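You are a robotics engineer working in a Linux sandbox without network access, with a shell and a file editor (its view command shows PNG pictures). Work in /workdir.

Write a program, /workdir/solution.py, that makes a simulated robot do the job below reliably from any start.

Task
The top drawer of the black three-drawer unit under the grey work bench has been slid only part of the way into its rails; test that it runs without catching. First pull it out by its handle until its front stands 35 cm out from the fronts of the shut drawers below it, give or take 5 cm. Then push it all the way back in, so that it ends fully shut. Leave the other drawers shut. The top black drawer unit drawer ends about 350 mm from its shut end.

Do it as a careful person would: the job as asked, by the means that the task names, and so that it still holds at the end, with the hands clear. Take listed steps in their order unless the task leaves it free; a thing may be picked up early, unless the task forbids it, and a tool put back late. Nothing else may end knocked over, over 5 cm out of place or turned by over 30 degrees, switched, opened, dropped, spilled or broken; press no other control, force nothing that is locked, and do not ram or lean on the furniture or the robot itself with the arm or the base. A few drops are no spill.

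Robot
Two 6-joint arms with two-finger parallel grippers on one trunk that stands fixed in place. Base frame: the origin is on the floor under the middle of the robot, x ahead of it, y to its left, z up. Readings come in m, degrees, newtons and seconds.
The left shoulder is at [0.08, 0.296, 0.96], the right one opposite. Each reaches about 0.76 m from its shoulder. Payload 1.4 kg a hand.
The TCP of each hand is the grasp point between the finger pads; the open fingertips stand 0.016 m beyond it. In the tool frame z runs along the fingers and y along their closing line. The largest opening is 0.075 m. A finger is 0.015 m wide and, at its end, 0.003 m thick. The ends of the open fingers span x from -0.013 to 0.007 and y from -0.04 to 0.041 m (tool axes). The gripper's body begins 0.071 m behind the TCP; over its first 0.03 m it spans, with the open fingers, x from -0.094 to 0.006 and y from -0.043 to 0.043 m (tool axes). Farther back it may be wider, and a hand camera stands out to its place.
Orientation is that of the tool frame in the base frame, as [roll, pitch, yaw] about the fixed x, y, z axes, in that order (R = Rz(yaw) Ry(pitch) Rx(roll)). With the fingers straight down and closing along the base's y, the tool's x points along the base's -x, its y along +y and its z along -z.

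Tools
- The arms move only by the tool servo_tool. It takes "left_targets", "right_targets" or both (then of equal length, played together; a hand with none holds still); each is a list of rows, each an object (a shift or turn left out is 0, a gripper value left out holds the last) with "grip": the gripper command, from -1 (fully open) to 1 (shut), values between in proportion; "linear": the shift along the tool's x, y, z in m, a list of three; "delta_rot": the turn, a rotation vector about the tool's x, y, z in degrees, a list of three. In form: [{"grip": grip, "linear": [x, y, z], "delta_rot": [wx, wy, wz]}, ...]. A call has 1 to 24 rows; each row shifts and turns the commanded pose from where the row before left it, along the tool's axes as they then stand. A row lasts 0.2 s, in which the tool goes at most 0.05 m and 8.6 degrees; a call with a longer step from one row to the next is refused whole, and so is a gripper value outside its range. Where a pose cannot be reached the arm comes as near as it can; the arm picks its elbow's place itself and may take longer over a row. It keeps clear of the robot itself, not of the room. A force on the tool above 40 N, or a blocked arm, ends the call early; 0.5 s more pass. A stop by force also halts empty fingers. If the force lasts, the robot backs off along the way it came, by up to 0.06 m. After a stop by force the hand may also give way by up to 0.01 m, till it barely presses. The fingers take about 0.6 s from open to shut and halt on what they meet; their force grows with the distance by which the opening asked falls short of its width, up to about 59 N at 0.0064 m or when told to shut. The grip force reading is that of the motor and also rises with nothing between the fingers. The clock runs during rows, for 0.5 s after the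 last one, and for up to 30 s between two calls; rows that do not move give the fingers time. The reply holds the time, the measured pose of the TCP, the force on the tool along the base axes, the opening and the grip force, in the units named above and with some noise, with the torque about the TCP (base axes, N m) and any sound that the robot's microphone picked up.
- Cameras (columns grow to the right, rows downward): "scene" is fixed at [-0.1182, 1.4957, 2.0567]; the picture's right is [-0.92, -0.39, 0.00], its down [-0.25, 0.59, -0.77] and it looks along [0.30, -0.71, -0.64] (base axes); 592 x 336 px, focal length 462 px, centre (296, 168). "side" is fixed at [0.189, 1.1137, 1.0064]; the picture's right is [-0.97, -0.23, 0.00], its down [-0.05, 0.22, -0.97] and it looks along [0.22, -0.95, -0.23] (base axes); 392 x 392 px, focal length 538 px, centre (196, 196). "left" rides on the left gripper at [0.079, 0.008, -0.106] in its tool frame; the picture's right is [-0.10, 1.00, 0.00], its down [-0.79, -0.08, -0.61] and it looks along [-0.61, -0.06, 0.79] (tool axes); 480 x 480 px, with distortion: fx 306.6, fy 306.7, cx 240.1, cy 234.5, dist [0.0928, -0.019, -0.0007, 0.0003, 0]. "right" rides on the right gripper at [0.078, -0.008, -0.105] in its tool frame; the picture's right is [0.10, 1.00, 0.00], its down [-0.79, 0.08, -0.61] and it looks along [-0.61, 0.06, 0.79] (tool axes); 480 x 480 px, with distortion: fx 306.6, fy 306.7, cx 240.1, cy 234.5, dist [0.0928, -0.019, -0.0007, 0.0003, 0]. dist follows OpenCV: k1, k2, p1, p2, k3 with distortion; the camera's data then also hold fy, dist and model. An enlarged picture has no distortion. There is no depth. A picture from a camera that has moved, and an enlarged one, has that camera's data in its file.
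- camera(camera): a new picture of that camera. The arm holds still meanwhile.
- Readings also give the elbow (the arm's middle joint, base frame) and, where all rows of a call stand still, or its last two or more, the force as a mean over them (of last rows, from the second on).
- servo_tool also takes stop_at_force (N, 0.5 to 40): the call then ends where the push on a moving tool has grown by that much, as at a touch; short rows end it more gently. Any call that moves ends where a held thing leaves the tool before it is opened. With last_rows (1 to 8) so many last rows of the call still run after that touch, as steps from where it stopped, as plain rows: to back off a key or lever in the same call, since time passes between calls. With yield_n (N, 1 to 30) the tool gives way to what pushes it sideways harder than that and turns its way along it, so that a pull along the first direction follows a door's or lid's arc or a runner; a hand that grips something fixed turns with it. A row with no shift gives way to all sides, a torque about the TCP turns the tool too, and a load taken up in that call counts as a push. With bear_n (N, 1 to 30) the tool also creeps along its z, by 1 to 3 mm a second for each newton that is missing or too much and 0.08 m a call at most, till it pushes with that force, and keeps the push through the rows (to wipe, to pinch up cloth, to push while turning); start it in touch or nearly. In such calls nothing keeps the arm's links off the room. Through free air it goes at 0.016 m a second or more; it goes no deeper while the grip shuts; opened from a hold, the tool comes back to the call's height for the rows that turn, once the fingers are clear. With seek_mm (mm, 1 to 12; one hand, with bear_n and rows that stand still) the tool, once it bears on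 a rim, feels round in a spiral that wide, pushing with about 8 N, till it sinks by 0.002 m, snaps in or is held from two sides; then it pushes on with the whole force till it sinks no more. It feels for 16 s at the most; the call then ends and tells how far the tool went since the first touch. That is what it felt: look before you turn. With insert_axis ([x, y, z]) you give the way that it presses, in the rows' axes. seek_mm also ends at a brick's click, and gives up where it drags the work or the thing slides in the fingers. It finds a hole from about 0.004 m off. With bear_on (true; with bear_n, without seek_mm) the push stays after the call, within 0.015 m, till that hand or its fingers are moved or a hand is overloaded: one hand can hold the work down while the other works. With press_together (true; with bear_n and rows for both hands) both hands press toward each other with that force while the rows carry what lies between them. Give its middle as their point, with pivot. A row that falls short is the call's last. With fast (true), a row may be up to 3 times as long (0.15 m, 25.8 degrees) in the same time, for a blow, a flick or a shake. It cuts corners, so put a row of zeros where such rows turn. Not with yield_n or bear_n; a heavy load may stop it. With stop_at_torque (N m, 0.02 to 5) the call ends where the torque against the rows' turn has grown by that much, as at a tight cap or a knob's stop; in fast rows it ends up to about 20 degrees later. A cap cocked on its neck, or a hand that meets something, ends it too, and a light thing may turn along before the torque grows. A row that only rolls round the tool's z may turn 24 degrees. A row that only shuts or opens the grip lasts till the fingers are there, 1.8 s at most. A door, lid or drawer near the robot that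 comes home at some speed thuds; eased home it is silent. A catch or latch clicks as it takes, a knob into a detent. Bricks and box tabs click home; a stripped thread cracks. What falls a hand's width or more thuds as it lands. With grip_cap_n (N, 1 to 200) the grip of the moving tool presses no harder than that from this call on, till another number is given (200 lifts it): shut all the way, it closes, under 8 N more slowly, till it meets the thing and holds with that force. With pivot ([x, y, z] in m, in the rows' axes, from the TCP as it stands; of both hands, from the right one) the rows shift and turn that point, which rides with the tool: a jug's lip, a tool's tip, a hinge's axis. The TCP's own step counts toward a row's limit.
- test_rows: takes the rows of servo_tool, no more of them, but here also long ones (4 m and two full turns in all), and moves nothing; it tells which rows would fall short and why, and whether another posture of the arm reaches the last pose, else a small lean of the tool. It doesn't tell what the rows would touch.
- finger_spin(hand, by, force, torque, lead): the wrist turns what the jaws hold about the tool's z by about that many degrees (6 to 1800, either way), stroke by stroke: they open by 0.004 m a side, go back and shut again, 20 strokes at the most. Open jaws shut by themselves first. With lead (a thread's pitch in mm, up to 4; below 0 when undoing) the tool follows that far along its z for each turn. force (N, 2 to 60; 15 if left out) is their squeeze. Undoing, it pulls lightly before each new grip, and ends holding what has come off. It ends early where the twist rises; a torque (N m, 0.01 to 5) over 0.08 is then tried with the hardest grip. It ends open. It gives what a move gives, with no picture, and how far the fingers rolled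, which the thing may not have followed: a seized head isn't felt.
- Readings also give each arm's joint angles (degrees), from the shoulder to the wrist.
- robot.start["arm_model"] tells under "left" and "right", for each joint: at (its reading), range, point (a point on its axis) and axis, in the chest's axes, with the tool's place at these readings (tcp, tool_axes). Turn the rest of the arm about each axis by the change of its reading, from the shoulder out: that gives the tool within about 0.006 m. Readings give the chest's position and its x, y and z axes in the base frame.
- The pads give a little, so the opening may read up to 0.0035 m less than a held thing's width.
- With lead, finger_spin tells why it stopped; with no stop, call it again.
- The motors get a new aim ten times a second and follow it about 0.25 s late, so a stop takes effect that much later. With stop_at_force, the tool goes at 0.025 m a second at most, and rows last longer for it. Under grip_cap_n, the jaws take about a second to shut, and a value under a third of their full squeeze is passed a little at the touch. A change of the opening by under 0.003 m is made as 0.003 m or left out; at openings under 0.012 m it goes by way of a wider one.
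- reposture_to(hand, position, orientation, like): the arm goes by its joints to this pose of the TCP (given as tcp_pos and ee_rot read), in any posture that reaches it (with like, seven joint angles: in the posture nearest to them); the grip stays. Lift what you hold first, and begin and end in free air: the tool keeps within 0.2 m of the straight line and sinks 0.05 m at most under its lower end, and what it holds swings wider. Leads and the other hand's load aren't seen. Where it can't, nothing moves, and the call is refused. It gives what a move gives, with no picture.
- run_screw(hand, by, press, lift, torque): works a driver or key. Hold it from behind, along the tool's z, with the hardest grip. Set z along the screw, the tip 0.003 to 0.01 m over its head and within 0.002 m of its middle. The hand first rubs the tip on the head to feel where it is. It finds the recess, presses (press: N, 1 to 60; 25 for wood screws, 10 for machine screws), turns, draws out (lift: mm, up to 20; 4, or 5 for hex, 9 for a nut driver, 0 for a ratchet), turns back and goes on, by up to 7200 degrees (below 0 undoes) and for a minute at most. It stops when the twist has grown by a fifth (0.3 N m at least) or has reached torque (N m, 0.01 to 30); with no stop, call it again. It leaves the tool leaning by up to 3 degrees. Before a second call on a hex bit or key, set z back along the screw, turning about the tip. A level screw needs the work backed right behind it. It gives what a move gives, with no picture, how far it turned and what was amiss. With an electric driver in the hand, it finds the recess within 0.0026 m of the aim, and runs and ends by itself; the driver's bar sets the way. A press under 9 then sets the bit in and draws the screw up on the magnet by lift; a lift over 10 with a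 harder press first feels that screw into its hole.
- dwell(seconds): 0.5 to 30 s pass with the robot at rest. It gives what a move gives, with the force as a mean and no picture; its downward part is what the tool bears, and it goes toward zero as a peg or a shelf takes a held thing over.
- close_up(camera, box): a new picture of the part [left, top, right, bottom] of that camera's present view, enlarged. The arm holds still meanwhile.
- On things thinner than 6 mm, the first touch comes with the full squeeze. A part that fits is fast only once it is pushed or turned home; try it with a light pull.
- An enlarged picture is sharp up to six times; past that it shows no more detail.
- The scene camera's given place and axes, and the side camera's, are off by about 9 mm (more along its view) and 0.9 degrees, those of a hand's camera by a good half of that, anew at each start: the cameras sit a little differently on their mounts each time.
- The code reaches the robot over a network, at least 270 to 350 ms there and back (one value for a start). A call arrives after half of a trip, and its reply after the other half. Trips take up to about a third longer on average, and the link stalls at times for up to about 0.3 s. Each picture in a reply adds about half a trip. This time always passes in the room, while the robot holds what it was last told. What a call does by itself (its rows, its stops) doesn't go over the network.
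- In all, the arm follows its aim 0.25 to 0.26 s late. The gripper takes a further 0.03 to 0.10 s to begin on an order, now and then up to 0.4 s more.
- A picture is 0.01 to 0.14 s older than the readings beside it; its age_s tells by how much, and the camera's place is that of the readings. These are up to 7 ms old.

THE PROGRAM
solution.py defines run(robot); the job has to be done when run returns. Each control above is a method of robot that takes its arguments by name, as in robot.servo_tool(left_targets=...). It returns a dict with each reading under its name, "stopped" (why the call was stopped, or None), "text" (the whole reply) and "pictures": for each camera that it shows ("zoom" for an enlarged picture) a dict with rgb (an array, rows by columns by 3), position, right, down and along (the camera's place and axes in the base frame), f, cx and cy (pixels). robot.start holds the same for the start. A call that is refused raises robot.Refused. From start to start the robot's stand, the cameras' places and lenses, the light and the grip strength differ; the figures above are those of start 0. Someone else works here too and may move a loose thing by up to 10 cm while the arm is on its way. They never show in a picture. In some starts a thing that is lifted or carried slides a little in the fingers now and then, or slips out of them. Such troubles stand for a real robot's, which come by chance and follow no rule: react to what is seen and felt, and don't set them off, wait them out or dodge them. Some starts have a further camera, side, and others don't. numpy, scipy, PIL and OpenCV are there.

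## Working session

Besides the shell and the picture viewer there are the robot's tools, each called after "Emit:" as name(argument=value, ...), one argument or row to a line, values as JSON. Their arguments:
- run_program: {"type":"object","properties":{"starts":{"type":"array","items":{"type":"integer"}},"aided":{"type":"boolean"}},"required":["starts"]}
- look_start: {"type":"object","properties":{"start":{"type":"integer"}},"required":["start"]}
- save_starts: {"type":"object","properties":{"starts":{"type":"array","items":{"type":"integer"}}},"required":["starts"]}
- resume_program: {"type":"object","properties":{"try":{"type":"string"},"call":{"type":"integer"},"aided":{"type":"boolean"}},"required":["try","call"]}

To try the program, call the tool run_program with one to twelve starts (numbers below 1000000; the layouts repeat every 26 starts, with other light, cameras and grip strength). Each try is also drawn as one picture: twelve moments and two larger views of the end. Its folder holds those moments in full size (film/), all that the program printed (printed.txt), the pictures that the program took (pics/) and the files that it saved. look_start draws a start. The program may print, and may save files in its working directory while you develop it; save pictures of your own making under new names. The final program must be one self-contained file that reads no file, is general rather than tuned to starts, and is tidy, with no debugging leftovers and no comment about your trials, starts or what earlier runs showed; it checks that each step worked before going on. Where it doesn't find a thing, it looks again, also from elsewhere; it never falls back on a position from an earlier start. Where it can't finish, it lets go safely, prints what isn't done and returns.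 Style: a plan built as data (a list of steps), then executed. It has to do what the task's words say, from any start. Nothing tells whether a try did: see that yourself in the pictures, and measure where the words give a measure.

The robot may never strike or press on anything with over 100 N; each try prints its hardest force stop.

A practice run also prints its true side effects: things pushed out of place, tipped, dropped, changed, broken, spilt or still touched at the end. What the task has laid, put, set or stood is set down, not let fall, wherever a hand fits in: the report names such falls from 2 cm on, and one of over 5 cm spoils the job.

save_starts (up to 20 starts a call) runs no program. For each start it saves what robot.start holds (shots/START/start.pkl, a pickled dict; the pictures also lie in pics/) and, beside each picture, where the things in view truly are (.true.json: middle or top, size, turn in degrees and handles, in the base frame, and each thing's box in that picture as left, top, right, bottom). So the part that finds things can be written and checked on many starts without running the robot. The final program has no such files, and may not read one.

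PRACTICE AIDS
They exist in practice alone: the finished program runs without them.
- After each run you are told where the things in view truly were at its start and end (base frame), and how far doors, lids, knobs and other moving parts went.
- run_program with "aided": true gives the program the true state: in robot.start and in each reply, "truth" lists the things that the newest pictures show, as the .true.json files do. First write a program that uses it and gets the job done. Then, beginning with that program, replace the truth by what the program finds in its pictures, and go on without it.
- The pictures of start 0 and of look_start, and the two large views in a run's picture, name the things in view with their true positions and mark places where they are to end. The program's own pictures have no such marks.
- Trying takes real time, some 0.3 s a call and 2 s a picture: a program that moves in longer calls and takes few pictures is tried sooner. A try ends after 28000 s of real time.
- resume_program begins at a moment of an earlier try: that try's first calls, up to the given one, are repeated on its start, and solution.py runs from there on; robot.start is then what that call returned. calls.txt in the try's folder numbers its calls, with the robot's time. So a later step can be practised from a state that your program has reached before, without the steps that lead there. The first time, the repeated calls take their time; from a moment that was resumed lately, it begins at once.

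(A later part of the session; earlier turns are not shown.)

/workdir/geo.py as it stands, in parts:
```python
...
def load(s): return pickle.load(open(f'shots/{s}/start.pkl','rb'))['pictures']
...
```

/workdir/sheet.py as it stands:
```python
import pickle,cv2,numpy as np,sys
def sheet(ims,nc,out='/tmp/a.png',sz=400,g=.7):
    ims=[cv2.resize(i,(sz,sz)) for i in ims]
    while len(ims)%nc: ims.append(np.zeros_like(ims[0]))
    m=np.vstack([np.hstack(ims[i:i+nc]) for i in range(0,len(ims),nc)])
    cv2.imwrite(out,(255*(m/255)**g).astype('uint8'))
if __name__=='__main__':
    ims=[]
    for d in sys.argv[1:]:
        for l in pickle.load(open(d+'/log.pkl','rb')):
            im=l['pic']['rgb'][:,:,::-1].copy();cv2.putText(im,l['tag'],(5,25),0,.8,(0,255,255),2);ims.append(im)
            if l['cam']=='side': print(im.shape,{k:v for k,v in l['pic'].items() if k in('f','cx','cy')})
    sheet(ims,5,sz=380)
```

Emit:
run_program(
  starts=[7,5,100,101,102,103,104,105,106,107,108,109],
)

```text
start 7: the program ran to its end; ended at 85 s after 49 calls; force stops 0; side effects: none; picture: runs/012_start7/film.png
truly, at the start (base frame, m): top black drawer unit drawer middle [0.664, 0.02, 0.571], slid to 0.2 (shut 0.0, open 0.485); masking tape middle [0.628, -0.03, 0.565], turned -90.0 degrees
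truly, at the end (base frame, m): top black drawer unit drawer middle [0.864, 0.02, 0.571], slid to 0.0 (shut 0.0, open 0.485)
truly, parts that move: top black drawer unit drawer slides from 0 (shut) to 485 (open) mm: 200 at the start, -0 to 348.9 on the way, 0 at the end; middle black drawer unit drawer slides from 0 (shut) to 485 (open) mm: 0 at the start, 0 to 0 on the way, 0 at the end
The top drawer stands 19.8 cm out.
Pulled out to 34.7 cm.
The top handle is in line with the lower ones to 6 mm.
The drawer ran 34.9 cm to its stop; it took about 8 N at most.
Done: the top drawer ran out and back in, and is shut.

start 5: the program ran to its end; ended at 93 s after 52 calls; force stops 0; side effects: none; picture: runs/012_start5/film.png
truly, at the start (base frame, m): top black drawer unit drawer middle [0.614, -0.03, 0.571], slid to 0.2 (shut 0.0, open 0.485); masking tape middle [0.578, -0.08, 0.565], turned -90.0 degrees
truly, at the end (base frame, m): top black drawer unit drawer middle [0.814, -0.03, 0.571], slid to 0.0 (shut 0.0, open 0.485)
truly, parts that move: top black drawer unit drawer slides from 0 (shut) to 485 (open) mm: 200 at the start, -0 to 329.1 on the way, 0 at the end; middle black drawer unit drawer slides from 0 (shut) to 485 (open) mm: 0 at the start, 0 to 0 on the way, 0 at the end
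The top drawer stands 20.9 cm out.
Pulled out to 34.1 cm.
The top handle is in line with the lower ones to 1 mm.
The drawer ran 34.4 cm to its stop; it took about 11 N at most.
Could not bring the hand clear: the right hand did not get to [ 0.33 -0.33  0.92].
Done: the top drawer ran out and back in, and is shut.

start 100: the program ran to its end; ended at 97 s after 57 calls; force stops 0; side effects: none; picture: runs/012_start100/film.png
truly, at the start (base frame, m): top black drawer unit drawer middle [0.664, 0.02, 0.571], slid to 0.2 (shut 0.0, open 0.485); masking tape middle [0.628, -0.03, 0.565], turned -90.0 degrees
truly, at the end (base frame, m): top black drawer unit drawer middle [0.864, 0.02, 0.571], slid to 0.0 (shut 0.0, open 0.485)
truly, parts that move: top black drawer unit drawer slides from 0 (shut) to 485 (open) mm: 200 at the start, -0 to 358.6 on the way, 0 at the end; middle black drawer unit drawer slides from 0 (shut) to 485 (open) mm: 0 at the start, 0 to 0 on the way, 0 at the end
The top drawer stands 18.9 cm out.
Pulled out to 34.8 cm.
The top handle is in line with the lower ones to 6 mm.
The drawer ran 36.7 cm to its stop; it took about 9 N at most.
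Done: the top drawer ran out and back in, and is shut.

start 101: the program ran to its end; ended at 82 s after 48 calls; force stops 0; side effects: none; picture: runs/012_start101/film.png
truly, at the start (base frame, m): top black drawer unit drawer middle [0.714, -0.03, 0.571], slid to 0.2 (shut 0.0, open 0.485); masking tape middle [0.678, -0.08, 0.565], turned -90.0 degrees
truly, at the end (base frame, m): top black drawer unit drawer middle [0.914, -0.03, 0.571], slid to 0.0002 (shut 0.0, open 0.485)
truly, parts that move: top black drawer unit drawer slides from 0 (shut) to 485 (open) mm: 200 at the start, -0 to 344.3 on the way, 0.2 at the end; middle black drawer unit drawer slides from 0 (shut) to 485 (open) mm: 0 at the start, 0 to 0 on the way, 0 at the end
The top drawer stands 20.3 cm out.
Pulled out to 35.1 cm.
The top handle is in line with the lower ones to 3 mm.
The drawer ran 34.6 cm to its stop; it took about 7 N at most.
Done: the top drawer ran out and back in, and is shut.

start 102: the program ran to its end; ended at 163 s after 139 calls; force stops 0; side effects: none; picture: runs/012_start102/film.png
truly, at the start (base frame, m): top black drawer unit drawer middle [0.614, -0.03, 0.571], slid to 0.2 (shut 0.0, open 0.485); masking tape middle [0.578, -0.08, 0.565], turned -90.0 degrees
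truly, at the end (base frame, m): top black drawer unit drawer middle [0.508, -0.03, 0.571], slid to 0.3066 (shut 0.0, open 0.485); masking tape middle [0.471, -0.08, 0.565], turned -90.0 degrees
truly, parts that move: top black drawer unit drawer slides from 0 (shut) to 485 (open) mm: 200 at the start, 200 to 306.6 on the way, 306.6 at the end
The top drawer stands 20.0 cm out.
Could not pull the drawer out to 35 cm: the drawer did not run on from 30 cm out.
Could not pull the drawer out to 35 cm: the drawer did not run on from 30 cm out.
Could not pull the drawer out to 35 cm: the drawer did not run on from 30 cm out.
Could not pull the drawer out to 35 cm: the drawer did not run on from 30 cm out.
Could not pull the drawer out to 35 cm: the drawer did not run on from 31 cm out.
Not done: take the handle; pull the drawer out to 35 cm; push it shut; let go of the handle; see that the drawer is shut; check how far it ran; bring the hand clear.

start 103: the program ran to its end; ended at 88 s after 50 calls; force stops 0; side effects: none; picture: runs/012_start103/film.png
truly, at the start (base frame, m): top black drawer unit drawer middle [0.714, -0.03, 0.571], slid to 0.2 (shut 0.0, open 0.485); masking tape middle [0.678, -0.08, 0.565], turned -90.0 degrees
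truly, at the end (base frame, m): top black drawer unit drawer middle [0.914, -0.03, 0.571], slid to 0.0001 (shut 0.0, open 0.485)
truly, parts that move: top black drawer unit drawer slides from 0 (shut) to 485 (open) mm: 200 at the start, -0 to 357.3 on the way, 0.1 at the end; middle black drawer unit drawer slides from 0 (shut) to 485 (open) mm: 0 at the start, 0 to 0 on the way, 0 at the end
The top drawer stands 19.1 cm out.
Pulled out to 35.1 cm.
The top handle is in line with the lower ones to 2 mm.
The drawer ran 36.3 cm to its stop; it took about 8 N at most.
Done: the top drawer ran out and back in, and is shut.

start 104: the program ran to its end; ended at 80 s after 46 calls; force stops 1, the hardest at 42 N; side effects: none; picture: runs/012_start104/film.png
truly, at the start (base frame, m): top black drawer unit drawer middle [0.714, 0.02, 0.571], slid to 0.2 (shut 0.0, open 0.485); masking tape middle [0.678, -0.03, 0.565], turned -90.0 degrees
truly, at the end (base frame, m): top black drawer unit drawer middle [0.914, 0.02, 0.571], slid to 0.0001 (shut 0.0, open 0.485)
truly, parts that move: top black drawer unit drawer slides from 0 (shut) to 485 (open) mm: 200 at the start, -0 to 330.8 on the way, 0.1 at the end; middle black drawer unit drawer slides from 0 (shut) to 485 (open) mm: 0 at the start, 0 to 0 on the way, 0 at the end
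The top drawer stands 21.4 cm out.
Pulled out to 35.0 cm.
The top handle is in line with the lower ones to 5 mm.
The drawer ran 33.1 cm to its stop; it took about 10 N at most.
Done: the top drawer ran out and back in, and is shut.

start 105: the program ran to its end; ended at 85 s after 48 calls; force stops 0; side effects: none; picture: runs/012_start105/film.png
truly, at the start (base frame, m): top black drawer unit drawer middle [0.614, -0.03, 0.571], slid to 0.2 (shut 0.0, open 0.485); masking tape middle [0.578, -0.08, 0.565], turned -90.0 degrees
truly, at the end (base frame, m): top black drawer unit drawer middle [0.814, -0.03, 0.571], slid to -0.0 (shut 0.0, open 0.485)
truly, parts that move: top black drawer unit drawer slides from 0 (shut) to 485 (open) mm: 200 at the start, -0 to 337 on the way, -0 at the end; middle black drawer unit drawer slides from 0 (shut) to 485 (open) mm: 0 at the start, 0 to 0 on the way, 0 at the end
The top drawer stands 20.3 cm out.
Pulled out to 34.2 cm.
The top handle is in line with the lower ones to 0 mm.
The drawer ran 34.3 cm to its stop; it took about 8 N at most.
Done: the top drawer ran out and back in, and is shut.

start 106: the program ran to its end; ended at 83 s after 49 calls; force stops 0; side effects: none; picture: runs/012_start106/film.png
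truly, at the start (base frame, m): top black drawer unit drawer middle [0.614, -0.03, 0.571], slid to 0.2 (shut 0.0, open 0.485); masking tape middle [0.578, -0.08, 0.565], turned -90.0 degrees
truly, at the end (base frame, m): top black drawer unit drawer middle [0.814, -0.03, 0.571], slid to -0.0 (shut 0.0, open 0.485)
truly, parts that move: top black drawer unit drawer slides from 0 (shut) to 485 (open) mm: 200 at the start, -0 to 339.3 on the way, -0 at the end; middle black drawer unit drawer slides from 0 (shut) to 485 (open) mm: 0 at the start, 0 to 0 on the way, 0 at the end
The top drawer stands 19.9 cm out.
Pulled out to 34.4 cm.
The top handle is in line with the lower ones to 1 mm.
The drawer ran 34.7 cm to its stop; it took about 8 N at most.
Done: the top drawer ran out and back in, and is shut.

start 107: the program ran to its end; ended at 113 s after 69 calls; force stops 0; side effects: none; picture: runs/012_start107/film.png
truly, at the start (base frame, m): top black drawer unit drawer middle [0.714, 0.02, 0.571], slid to 0.2 (shut 0.0, open 0.485); masking tape middle [0.678, -0.03, 0.565], turned -90.0 degrees
truly, at the end (base frame, m): top black drawer unit drawer middle [0.914, 0.02, 0.571], slid to -0.0 (shut 0.0, open 0.485)
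truly, parts that move: top black drawer unit drawer slides from 0 (shut) to 485 (open) mm: 200 at the start, -0 to 336.9 on the way, -0 at the end; middle black drawer unit drawer slides from 0 (shut) to 485 (open) mm: 0 at the start, 0 to 0 on the way, 0 at the end
The top drawer stands 20.8 cm out.
Pulled out to 34.8 cm.
Could not push it shut: the handle is not between the fingers.
Could not take the handle: the handle is not between the fingers.
The top handle is in line with the lower ones to 5 mm.
The drawer ran 32.5 cm to its stop; it took about 10 N at most.
Done: the top drawer ran out and back in, and is shut.

start 108: the program ran to its end; ended at 85 s after 50 calls; force stops 0; side effects: none; picture: runs/012_start108/film.png
truly, at the start (base frame, m): top black drawer unit drawer middle [0.664, 0.02, 0.571], slid to 0.2 (shut 0.0, open 0.485); masking tape middle [0.628, -0.03, 0.565], turned -90.0 degrees
truly, at the end (base frame, m): top black drawer unit drawer middle [0.864, 0.02, 0.571], slid to 0.0 (shut 0.0, open 0.485)
truly, parts that move: top black drawer unit drawer slides from 0 (shut) to 485 (open) mm: 200 at the start, -0 to 348.4 on the way, 0 at the end; middle black drawer unit drawer slides from 0 (shut) to 485 (open) mm: 0 at the start, 0 to 0 on the way, 0 at the end
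The top drawer stands 19.4 cm out.
Pulled out to 34.7 cm.
The top handle is in line with the lower ones to 2 mm.
The drawer ran 35.9 cm to its stop; it took about 9 N at most.
Done: the top drawer ran out and back in, and is shut.

start 109: the program ran to its end; ended at 87 s after 50 calls; force stops 0; side effects: none; picture: runs/012_start109/film.png
truly, at the start (base frame, m): top black drawer unit drawer middle [0.614, -0.03, 0.571], slid to 0.2 (shut 0.0, open 0.485); masking tape middle [0.578, -0.08, 0.565], turned -90.0 degrees
truly, at the end (base frame, m): top black drawer unit drawer middle [0.814, -0.03, 0.571], slid to -0.0 (shut 0.0, open 0.485)
truly, parts that move: top black drawer unit drawer slides from 0 (shut) to 485 (open) mm: 200 at the start, -0 to 330.5 on the way, -0 at the end; middle black drawer unit drawer slides from 0 (shut) to 485 (open) mm: 0 at the start, 0 to 0 on the way, 0 at the end
The top drawer stands 20.8 cm out.
Pulled out to 34.1 cm.
The top handle is in line with the lower ones to 3 mm.
The drawer ran 34.9 cm to its stop; it took about 8 N at most.
Done: the top drawer ran out and back in, and is shut.
```

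```bash
cd /workdir && python3 summ.py runs/012_*
```

```text
  100 l x0.410 y0.070 z0.582 cen   5 w 0.0119 0.0116 dip 82 Ffar  5 Fmax 13 drift [-1. -5.] elb 45.0 .72 .75 .77 .75 .76 .64 -- .68 .66 -- .68 .63 .75 .73 ['push_shut/slide:click']
  101 r x0.457 y-0.050 z0.598 cen   5 w 0.0118 0.0118 dip 73 Ffar  6 Fmax 22 drift [-3.  0.] elb 58.0 .77 .76 .77 .73 .78 .51 .72 .69 ['push_shut/slide:click']
  102 r x0.357 y-0.050 z0.596 cen   5 w 0.0117 0.0117 dip 79 Ffar  4 Fmax  6 drift [ 3. -0.] elb 86.0 .66 .68 .77 .75 .79 .62 .6 .61 .69 ['slide_to/slide:right hand out of reach, approached as far as the arm can']
  103 r x0.457 y-0.047 z0.596 cen   9 w 0.0119 0.0116 dip 73 Ffar  7 Fmax 13 drift [-5.  0.] elb 54.0 .75 .77 .78 .71 .78 .61 .74 .7 ['push_shut/slide:click']
  104 l x0.455 y0.038 z0.601 cen   4 w 0.0116 0.0116 dip 72 Ffar  7 Fmax 14 drift [0. 1.] elb 57.0 .76 .77 .7 .75 .76 .65 .73 .65 ['_g/set_grip:stops so far', 'let_go/relax:stops so far', 'let_go/travel:stops so far', 'pictures_from/travel:stops so far', 'push_shut/slide:click', 'push_shut/slide:stops so far', 'rest/travel:stops so far']
  105 r x0.353 y-0.060 z0.590 cen  -0 w 0.0117 0.0117 dip 90 Ffar  6 Fmax 17 drift [-3. -2.] elb 40.0 .68 .68 .8 .73 .79 .65 .52 .7 ['push_shut/slide:click']
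  106 r x0.362 y-0.055 z0.589 cen  -5 w 0.0115 0.0112 dip 89 Ffar  7 Fmax 14 drift [-0. -4.] elb 45.0 .67 .69 .79 .76 .8 .59 .75 .66 ['push_shut/slide:click']
  107 l x0.454 y0.048 z0.605 cen   4 w 0.0114 0.0 dip 72 Ffar 12 Fmax 16 drift [-10.  -2.] elb 59.0 .74 .76 .75 .75 .74 .66 .62 .63 .72 .7 ['push_shut/slide:click', 'slide_to/slide:stopped in row 9 (left hand)']
  108 l x0.410 y0.036 z0.588 cen   5 w 0.0118 0.0112 dip 81 Ffar  5 Fmax 17 drift [ 4. -0.] elb 47.0 .66 .74 .75 .75 .75 .62 .7 .69 ['push_shut/slide:click']
  109 r x0.348 y-0.038 z0.596 cen   2 w 0.0117 0.0117 dip 90 Ffar  5 Fmax 15 drift [-6.  4.] elb 17.0 .66 .65 .72 .73 .78 .65 .64 .66 ['push_shut/slide:click', 'push_shut/slide:right hand out of reach, approached as far as the arm can']
    5 r x0.348 y-0.041 z0.600 cen   1 w 0.0115 0.0115 dip 90 Ffar  7 Fmax 18 drift [-6.  4.] elb 17.0 .66 .69 .76 .74 .79 .64 .68 .66 ['push_shut/slide:click', 'push_shut/slide:right hand out of reach, approached as far as the arm can']
    7 r x0.415 y-0.022 z0.587 cen -10 w 0.0119 0.0117 dip 80 Ffar  4 Fmax 16 drift [  4. -10.] elb 55.0 .7 .76 .79 .73 .77 .56 .75 .69 ['push_shut/slide:click']
```

```bash
cd /workdir && f(){ sed -e 's/  */ /g' runs/012_start$1/trace.txt; }; echo 102; f 102 | sed -n '12,30p' | cut -c1-330; echo 107; f 107 | sed -n '10,38p' | cut -c1-230; echo 5; f 5 | tail -14 | cut -c1-330; echo 104; f 104 | grep -E "push_shut|slide_to" | tail -4 | cut -c1-330; python3 - <<'EOF'
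import pickle,cv2,numpy as np
from sheet import sheet
ims=[]
for s in(5,7,100,101,103,104,105,106,107,108,109):
    for l in pickle.load(open(f'runs/012_start{s}/log.pkl','rb')):
      if l['tag'] in('zout','out'):
        im=l['pic']['rgb'][:,:,::-1].copy();cv2.putText(im,f"{s} {l['tag']}",(5,25),0,.8,(0,255,255),2);ims.append(im)
sheet(ims,6,sz=320)
EOF
```

```text
102
take_handle/travel 18.9 r [ 0.34 -0.045 0.6435] err [-0. 3. 3.] [0.6 0.2 0.2] dip 73 F [-2.9 -5.8 4.1] w 0.039 [ 55 65 0 93 21 112 -35] 
take_handle/travel 21.7 r [ 0.352 -0.0511 0.5949] err [-3. 2. 2.] [0.6 0.2 0.1] dip 72 F [-2.1 -3.1 2.4] w 0.039 [ 54 75 0 87 18 113 -37] 
_g/set_grip 23.1 r [ 0.3567 -0.0499 0.5964] err [2. 3. 3.] [ 0.7 -0.8 -0.1] dip 71 F [-0.6 -0.3 2.8] w 0.0117 [ 54 75 0 86 18 113 -37] 
slide_to/slide 25.9 r [ 0.3213 -0.0486 0.5966] err [17. 3. 0.] [ 0.7 -3.3 -0.2] dip 70 F [ 5.1 0.3 -0.6] w 0.0117 [ 58 73 0 93 14 114 -32] 
slide_to/slide 28.7 r [ 0.2731 -0.0482 0.5962] err [19. 2. -0.] [ 0.4 -4.3 -0.3] dip 71 F [ 5.5 -1.8 -0.2] w 0.0117 [ 64 72 0 98 14 113 -25] 
slide_to/slide 30.6 r [ 0.2546 -0.0484 0.5964] err [50. 1. 0.] [ 0.6 -14.3 -0.3] dip 76 F [ 5.4 -0.8 -0.8] w 0.0117 [ 65 71 0 98 18 108 -25] {'right hand out of reach, approached as far as the arm can': "row 5 (row 5: the arm would meet the robot's body; short by 0.005 m and 1.0 degrees)"}
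slide_to/slide 31.6 r [ 0.2546 -0.0483 0.5964] err [42. 1. 0.] [ 0.5 -11.8 -0.3] dip 76 F [ 4.2 -0.8 -0.7] w 0.0117 [ 65 71 0 98 18 108 -25] {'right hand out of reach, approached as far as the arm can': "row 1 (row 1: the arm would meet the robot's body; short by 0.005 m and 1.0 degrees)"}
slide_to/slide 32.6 r [ 0.2546 -0.0483 0.5964] err [42. 1. 0.] [ 0.5 -11.8 -0.3] dip 76 F [ 5.1 -0.7 -0.3] w 0.0117 [ 65 71 0 98 18 108 -25] {'right hand out of reach, approached as far as the arm can': "row 1 (row 1: the arm would meet the robot's body; short by 0.005 m and 1.0 degrees)"}
slide_to/slide 33.6 r [ 0.2546 -0.0483 0.5964] err [42. 1. 0.] [ 0.5 -11.8 -0.3] dip 76 F [ 4. -1. 1.3] w 0.0117 [ 65 71 0 98 18 108 -25] {'right hand out of reach, approached as far as the arm can': "row 1 (row 1: the arm would meet the robot's body; short by 0.005 m and 1.0 degrees)"}
slide_to/slide 34.7 r [ 0.2546 -0.0483 0.5964] err [42. 1. 0.] [ 0.5 -11.8 -0.3] dip 76 F [ 4.6 -0.4 0.2] w 0.0117 [ 65 71 0 98 18 108 -25] {'right hand out of reach, approached as far as the arm can': "row 1 (row 1: the arm would meet the robot's body; short by 0.006 m and 1.0 degrees)"}
slide_to/slide 35.7 r [ 0.2546 -0.0483 0.5964] err [42. 1. 0.] [ 0.5 -11.8 -0.3] dip 76 F [5.1 1. 0.3] w 0.0117 [ 65 71 0 98 18 108 -25] {'right hand out of reach, approached as far as the arm can': "row 1 (row 1: the arm would meet the robot's body; short by 0.005 m and 1.0 degrees)"}
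slide_to/slide 36.7 r [ 0.2546 -0.0483 0.5964] err [42. 1. 0.] [ 0.5 -11.8 -0.3] dip 76 F [ 4.7 -0.9 0.3] w 0.0117 [ 65 71 0 98 18 108 -25] {'right hand out of reach, approached as far as the arm can': "row 1 (row 1: the arm would meet the robot's body; short by 0.005 m and 1.0 degrees)"}
slide_to/slide 37.7 r [ 0.2546 -0.0483 0.5964] err [42. 1. 0.] [ 0.5 -11.8 -0.3] dip 76 F [ 4.4 -0.9 0.3] w 0.0117 [ 65 71 0 98 18 108 -25] {'right hand out of reach, approached as far as the arm can': "row 1 (row 1: the arm would meet the robot's body; short by 0.005 m and 1.0 degrees)"}
slide_to/slide 38.7 r [ 0.2546 -0.0483 0.5964] err [42. 1. 0.] [ 0.5 -11.8 -0.3] dip 76 F [ 4.3 0.5 -0.6] w 0.0117 [ 65 71 0 98 18 108 -25] {'right hand out of reach, approached as far as the arm can': "row 1 (row 1: the arm would meet the robot's body; short by 0.005 m and 1.0 degrees)"}
slide_to/slide 39.7 r [ 0.2546 -0.0483 0.5964] err [42. 1. 0.] [ 0.5 -11.8 -0.2] dip 76 F [ 5.1 -0.8 1.1] w 0.0117 [ 65 71 0 98 18 108 -25] {'right hand out of reach, approached as far as the arm can': "row 1 (row 1: the arm would meet the robot's body; short by 0.006 m and 1.0 degrees)"}
slide_to/slide 40.7 r [ 0.2546 -0.0483 0.5964] err [42. 1. 0.] [ 0.5 -11.8 -0.2] dip 76 F [ 4.8 -0.7 0.4] w 0.0117 [ 65 71 0 98 18 108 -25] {'right hand out of reach, approached as far as the arm can': "row 1 (row 1: the arm would meet the robot's body; short by 0.005 m and 1.0 degrees)"}
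slide_to/slide 41.7 r [ 0.2546 -0.0483 0.5964] err [42. 1. 0.] [ 0.5 -11.8 -0.2] dip 76 F [ 4.2 -0.4 0.7] w 0.0117 [ 65 71 0 98 18 108 -25] {'right hand out of reach, approached as far as the arm can': "row 1 (row 1: the arm would meet the robot's body; short by 0.005 m and 1.0 degrees)"}
let_go/relax 42.7 r [ 0.2546 -0.0483 0.5964] err [0. 0. 0.] [0. 0. 0.] dip 76 F [ 4.5 -0.9 -0.4] w 0.0117 [ 65 71 0 98 18 108 -25] 
_g/set_grip 44.9 r [ 0.2416 -0.0496 0.5937] err [-13. -1. -3.] [0.1 3.3 0.3] dip 80 F [ 2.8 0.8 -1.6] w 0.0402 [ 66 71 0 98 18 105 -25] 
107
pictures_from/travel 17.3 l [0.359 0.0466 0.6753] err [-2. 1. -6.] [ 0.1 0.6 -0.2] dip 72 F [ 3.3 -5.2 -4.7] w 0.0 [ 52 63 0 89 30 112 -31] 
 SEEN (array([0.455 , 0.0182, 0.6112]), 4.3, 0.74)
take_handle/travel 20.4 l [0.4456 0.0415 0.6631] err [ 3. -2. 8.] [-0.2 -0.6 -0.1] dip 71 F [ 0.3 -0.3 3. ] w 0.039 [ 33 56 0 111 -20 77 -53] 
take_handle/travel 23.5 l [0.4502 0.0476 0.6041] err [-1. -0. 4.] [ 0. -0.2 0. ] dip 72 F [-2.8 1. 3.3] w 0.039 [ 32 68 0 104 -23 76 -54] 
_g/set_grip 24.7 l [0.4537 0.0475 0.6047] err [ 3. -0. 5.] [ 0.1 -0.8 0.3] dip 72 F [-1.9 1.3 2.5] w 0.0114 [ 32 68 0 104 -23 76 -54] 
slide_to/slide 27.6 l [0.4186 0.0447 0.6053] err [18. -2. 1.] [-0.7 -3.3 0.2] dip 70 F [ 6.3 -1.4 -8. ] w 0.0114 [ 36 66 0 113 -35 78 -52] 
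slide_to/slide 30.4 l [0.3717 0.0435 0.6057] err [21. 1. 0.] [ 0. -4.4 0.5] dip 71 F [ 6.9 0.3 -12.9] w 0.0115 [ 40 64 0 122 -41 81 -47] 
slide_to/slide 33.4 l [0.32 0.0449 0.605 ] err [19. 3. -1.] [ 0.5 -4.2 0.6] dip 72 F [ 6.4 -1. -7.9] w 0.0114 [ 46 64 0 130 -48 84 -42] 
slide_to/slide 34.6 l [0.3109 0.0454 0.6049] err [18. 1. -0.] [ 0.4 -3.9 0.5] dip 72 F [ 5.8 -2. -10.2] w 0.0114 [ 47 64 0 132 -49 84 -41] 
pull_out/relax 36.5 l [0.3138 0.0444 0.6051] err [ 3. -1. 0.] [-0. -0.4 0. ] dip 72 F [ 3.4 -3. -0.2] w 0.0114 [ 47 64 0 131 -49 85 -41] 
_g/set_grip 38.8 l [0.3126 0.0455 0.6048] err [ 2. 0. -0.] [ 0.1 -0.3 0.1] dip 72 F [0.4 0.4 0.1] w 0.0264 [ 47 64 0 132 -49 84 -41] 
_g/set_grip 42.9 l [0.3134 0.0452 0.6054] err [ 3. -0. 1.] [ 0.2 -0.5 0.1] dip 72 F [ 0.4 0.8 -0.5] w 0.0112 [ 47 64 0 132 -50 85 -41] 
slide_to/slide 45.8 l [0.3511 0.0481 0.6051] err [-10. 2. -0.] [ 0.5 1.1 -0.3] dip 74 F [-5.9 2.4 6.9] w 0.0112 [ 41 63 0 124 -40 80 -46] 
slide_to/slide 48.7 l [0.3941 0.0496 0.6049] err [-17. 0. -0.] [ 0.2 3.5 -0.7] dip 74 F [-8.1 2.4 9.8] w 0.0115 [ 36 64 0 116 -31 77 -51] 
slide_to/slide 51.5 l [0.4431 0.0502 0.6047] err [-18. -1. -0.] [-0.1 4.4 -0.4] dip 73 F [-8.2 3.8 10.2] w 0.0112 [ 32 67 0 106 -24 75 -55] 
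slide_to/slide 54.4 l [0.4938 0.0501 0.6049] err [-17. -2. 0.] [-0.2 4.3 -0.3] dip 64 F [-7.4 1.5 10.8] w 0.0112 [ 30 71 0 99 -27 78 -59] 
slide_to/slide 57.3 l [0.5509 0.0501 0.6043] err [-10. -1. -1.] [ 0.1 2.5 -0. ] dip 50 F [-10.2 5. 11.1] w 0.0106 [ 29 79 0 91 -37 84 -65] 
slide_to/slide 60.1 l [0.5948 0.0481 0.6024] err [-16. -3. -2.] [ 0.7 3.3 -0.1] dip 39 F [ 2.1 -0.9 -4.5] w 0.0 [ 28 87 0 80 -43 87 -71] {'stopped in row 9 (left hand)': 'the held thing left the tool; the commanded pose is now the
let_go/relax 61.2 l [0.5947 0.0481 0.6022] err [-0. 0. -0.] [0. 0. 0.] dip 39 F [ 1. -1.1 -1.6] w 0.0 [ 28 87 0 80 -43 87 -71] 
_g/set_grip 63.6 l [0.5949 0.0485 0.6021] err [ 0. 0. -0.] [0. 0. 0.] dip 39 F [ 1.7 -1.3 -1.9] w 0.039 [ 28 87 0 80 -43 87 -71] 
let_go/travel 65.8 l [0.5328 0.0492 0.6746] err [ 2. 2. -5.] [ 0.7 0.7 -0.1] dip 40 F [ 3.2 -0.4 -6. ] w 0.039 [ 32 67 0 108 -51 90 -68] 
pictures_from/travel 68.5 l [0.4319 0.0401 0.684 ] err [ 4. -1. 6.] [-0.9 -0.2 -0.1] dip 49 F [-3.1 5.9 3.8] w 0.0 [ 51 66 0 89 10 129 -36] 
 SEEN (array([0.6034, 0.0166, 0.6148]), 7.2, 0.66)
take_handle/travel 71.3 l [0.5668 0.0426 0.6412] err [ 2. -2. 8.] [-0.1 -0.3 0.4] dip 38 F [-2.5 1.8 4.2] w 0.039 [ 32 78 0 94 -48 93 -67] 
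take_handle/travel 74.2 l [0.6093 0.0424 0.6135] err [ 5. -3. 12.] [-0.6 -1.3 0.4] dip 37 F [-5.3 1.9 5.5] w 0.039 [ 29 88 0 77 -43 90 -69] 
_g/set_grip 75.7 l [0.6039 0.0427 0.6058] err [-0. -2. 4.] [-0.2 0.8 -0.5] dip 39 F [-3. 0.8 2.9] w 0.0 [ 29 88 0 77 -41 89 -69] 
let_go/relax 76.7 l [0.6042 0.0427 0.6061] err [0. 0. 0.] [-0.2 0.1 -0.1] dip 39 F [ 0.3 -0.4 -0.3] w 0.0 [ 29 88 0 77 -41 89 -68] 
_g/set_grip 79.2 l [0.6036 0.0434 0.6051] err [-0. 1. -1.] [-0. 0.3 -0.1] dip 39 F [ 0.3 -0.9 -2.4] w 0.039 [ 29 88 0 77 -41 89 -69] 
let_go/travel 81.4 l [0.5261 0.0441 0.6636] err [ 1. 3. -4.] [ 0.4 0.6 -0.3] dip 40 F [ 2.5 -1.9 -5.2] w 0.039 [ 34 70 0 107 -52 94 -65] 
5
push_shut/slide 69.5 r [ 0.5455 -0.045 0.6036] err [-9. -0. 1.] [-0.6 0.3 -1.2] dip 36 F [-7.4 -1. 3.6] w 0.0119 [ 43 99 0 44 6 139 -49] 
push_shut/slide 71.8 r [ 0.5496 -0.0457 0.6042] err [-15. -0. 1.] [-1.8 1.3 -1.5] dip 37 F [-12.5 -4.4 7.3] w 0.0117 [ 43 101 0 40 10 139 -49] 
push_shut/slide 74.1 r [ 0.5526 -0.0464 0.6042] err [-22. -0. 0.] [-2.8 2. -1.7] dip 37 F [-11.8 1. 7. ] w 0.0117 [ 43 104 0 35 12 140 -50] 
push_shut/slide 76.4 r [ 0.5577 -0.047 0.6039] err [-27. 0. -0.] [-4.1 2.3 -2. ] dip 36 F [-15.4 0.8 8.3] w 0.0117 [ 43 108 0 26 17 141 -50] 
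push_shut/slide 78.5 r [ 0.5607 -0.0463 0.6037] err [-34. 2. -0.] [-4.2 2.5 -2.1] dip 36 F [-12.6 5.6 5.3] w 0.0117 [ 42 112 0 19 21 141 -51] {'right hand out of reach, approached as far as the arm can': 'row 6 (row 6: the arm is stretched; short by 0.004 m and 0.0 degrees)'}
let_go/relax 79.6 r [ 0.5607 -0.0463 0.6037] err [0. 0. 0.] [0. 0. 0.] dip 36 F [-12.3 5.7 6. ] w 0.0117 [ 42 112 0 19 21 141 -51] 
_g/set_grip 82.5 r [ 0.5822 -0.0499 0.6016] err [22. -4. -2.] [ 3. -0.7 1.8] dip 35 F [-3.8 0.6 2.2] w 0.0389 [ 40 112 0 17 16 137 -54] 
let_go/travel 84.9 r [ 0.5044 -0.0576 0.6525] err [ 25. -14. -10.] [ 3.6 -1.3 2. ] dip 35 F [ 4.1 3.7 -5.7] w 0.0391 [ 46 80 0 78 -9 139 -48] 
pictures_from/travel 86.9 r [ 0.4216 -0.0485 0.6624] err [ 27. -15. -10.] [ 3.9 -2.3 1.6] dip 57 F [ 1.4 1. -2.8] w 0.0 [ 49 64 0 96 4 120 -41] 
 SEEN (array([ 0.5494, -0.0168, 0.6134]), -6.7, 0.64)
 SEEN (array([ 0.5615, -0.0065, 0.4458]), -4.5, 0.68)
 SEEN (array([0.5779, 0.0118, 0.2073]), -3.4, 0.66)
rest/travel 91.6 r [ 0.3278 -0.3501 0.8962] err [ 25. -35. -33.] [ 4.2 -1.6 2.3] dip 151 F [-1.6 2.6 -2.1] w 0.0391 [-11 16 0 106 62 85 -15] 
rest/travel 92.9 r [ 0.3292 -0.3322 0.921 ] err [ 24. -37. -32.] [ 4.6 -1.6 2.1] dip -139 F [ 0.1 -0.5 -1.5] w 0.0391 [ -6 11 0 106 63 89 -6] 
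104
push_shut/slide 60.9 l [0.6365 0.0384 0.6011] err [-3. -1. -0.] [-1.2 1. 1.5] dip 35 F [-5.6 1. 4.8] w 0.0118 [ 28 95 0 64 -39 88 -70] 
push_shut/slide 63.2 l [0.6481 0.0383 0.6015] err [-2. -1. 0.] [-1.2 0.6 1.4] dip 35 F [-0.1 -1. 0.4] w 0.0118 [ 27 96 0 59 -35 88 -71] 
push_shut/slide 65.4 l [0.6512 0.0381 0.6014] err [-8. -1. -0.] [-1. 0.7 1.8] dip 36 F [-0.1 -0.5 1.1] w 0.0118 [ 27 97 0 57 -34 88 -70] {'heard': 'click', 'stopped in row 7 (left hand)': "the force on the tool changed by as much as was asked; the commanded pose now lies on the row's line, as far along as the tool got"}
push_shut/slide 67.2 l [0.6513 0.038 0.6014] err [-10. -0. 0.] [-0.7 0.9 2. ] dip 37 F [-3.5 1. 1.7] w 0.0118 [ 27 96 0 57 -32 88 -70] {'stops so far': '1, the hardest at 42 N', 'stopped in row 5 (left hand)': 'the force on the tool passed its limit at 42 N (the readings are from after the stop); the commanded pose is now the me
```

View /tmp/a.png

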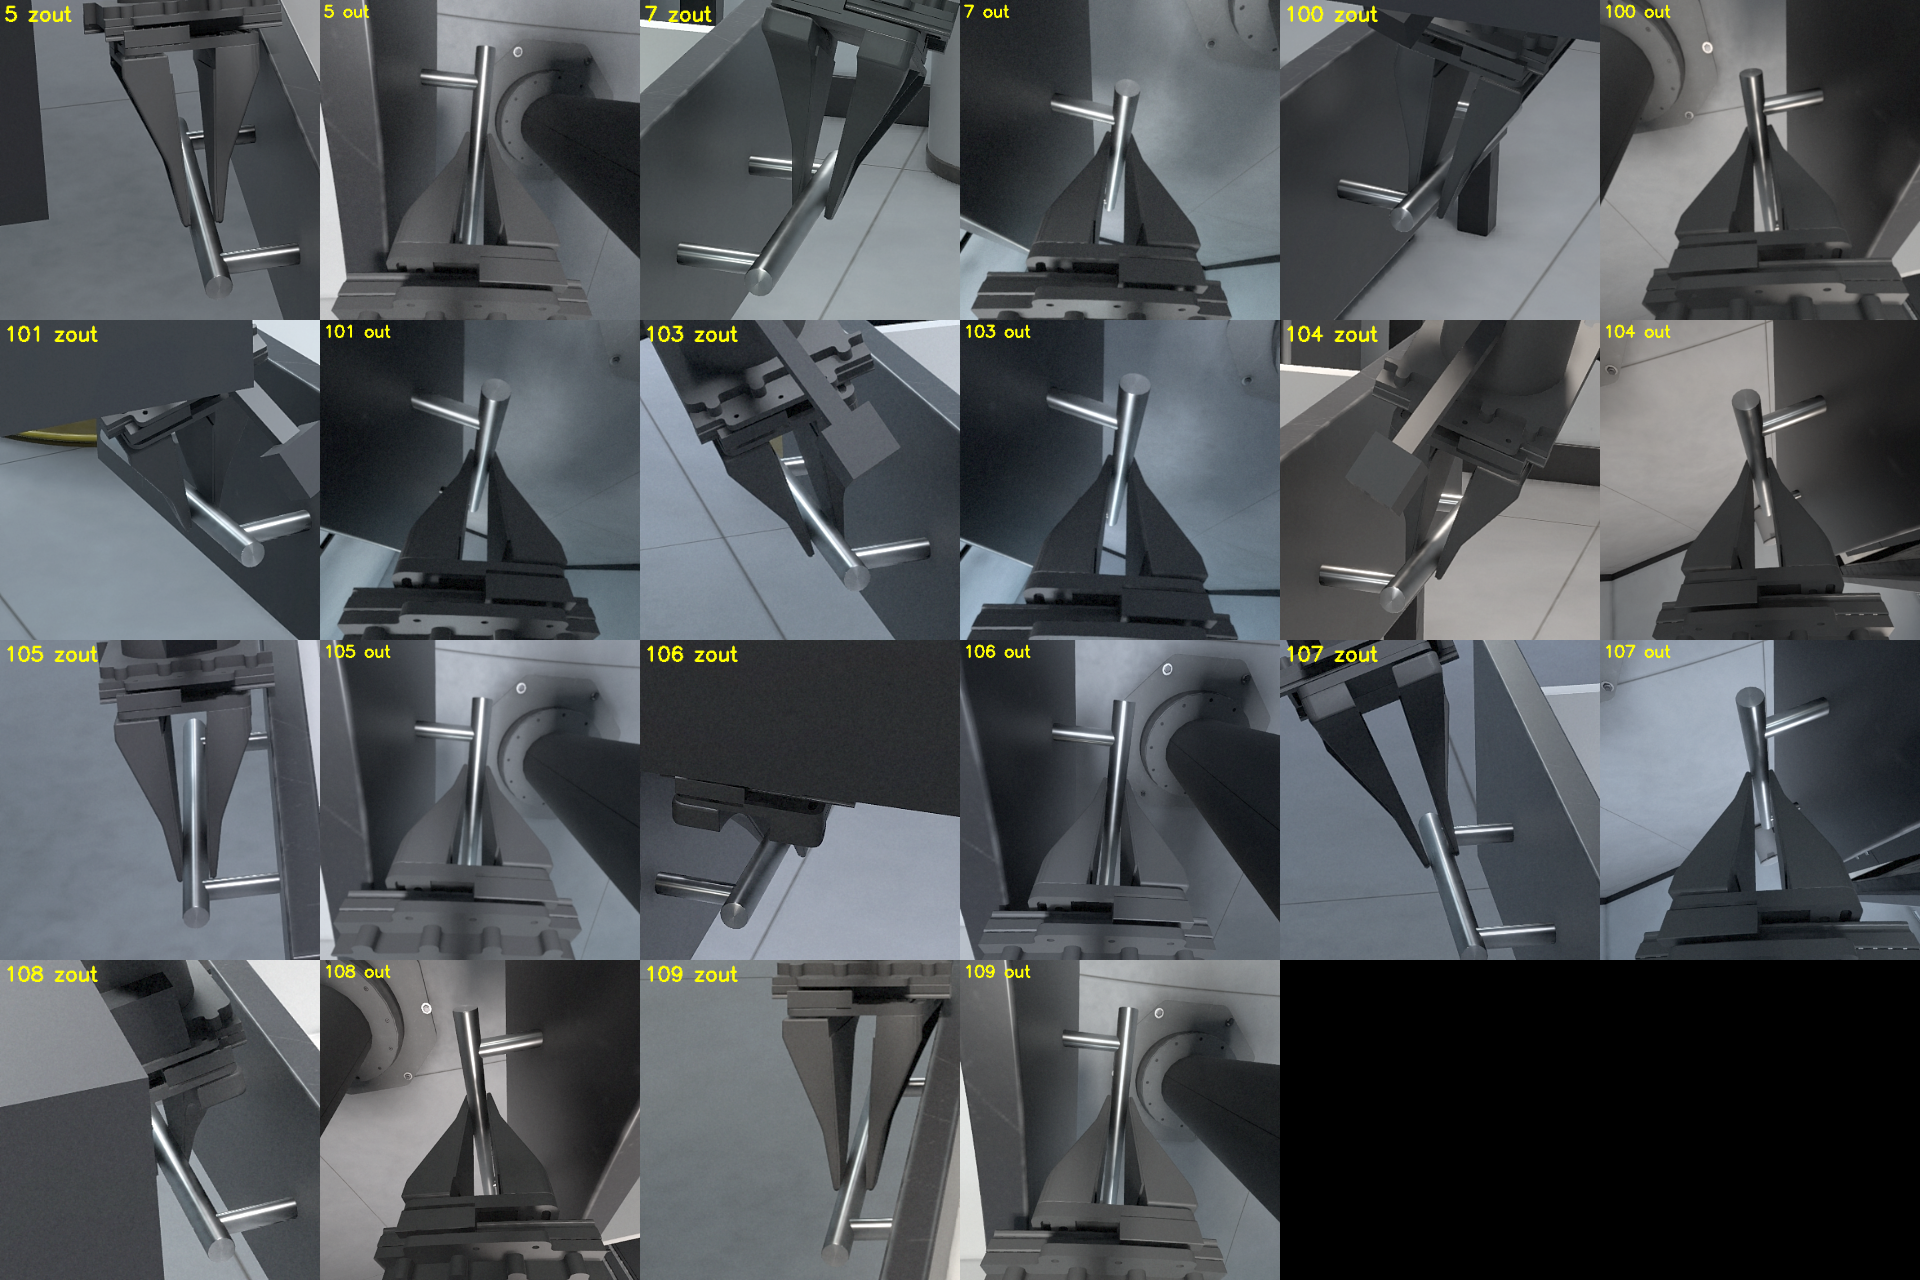

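```bash
cd /workdir && python3 - <<'EOF'
import pickle,cv2,numpy as np
from sheet import sheet
ims=[]
for s in(5,7,100,101,103,104,105,106,107,108,109):
    L=pickle.load(open(f'runs/012_start{s}/log.pkl','rb'));k=max(i for i,l in enumerate(L) if l['tag']=='home')
    for l in (L[k-1],L[k+1]):
        im=l['pic']['rgb'][:,:,::-1].copy();cv2.putText(im,f"{s} {l['tag']}",(5,25),0,.8,(0,255,255),2);ims.append(im)
sheet(ims,6,sz=320)
EOF
```

```text
(no output)
```

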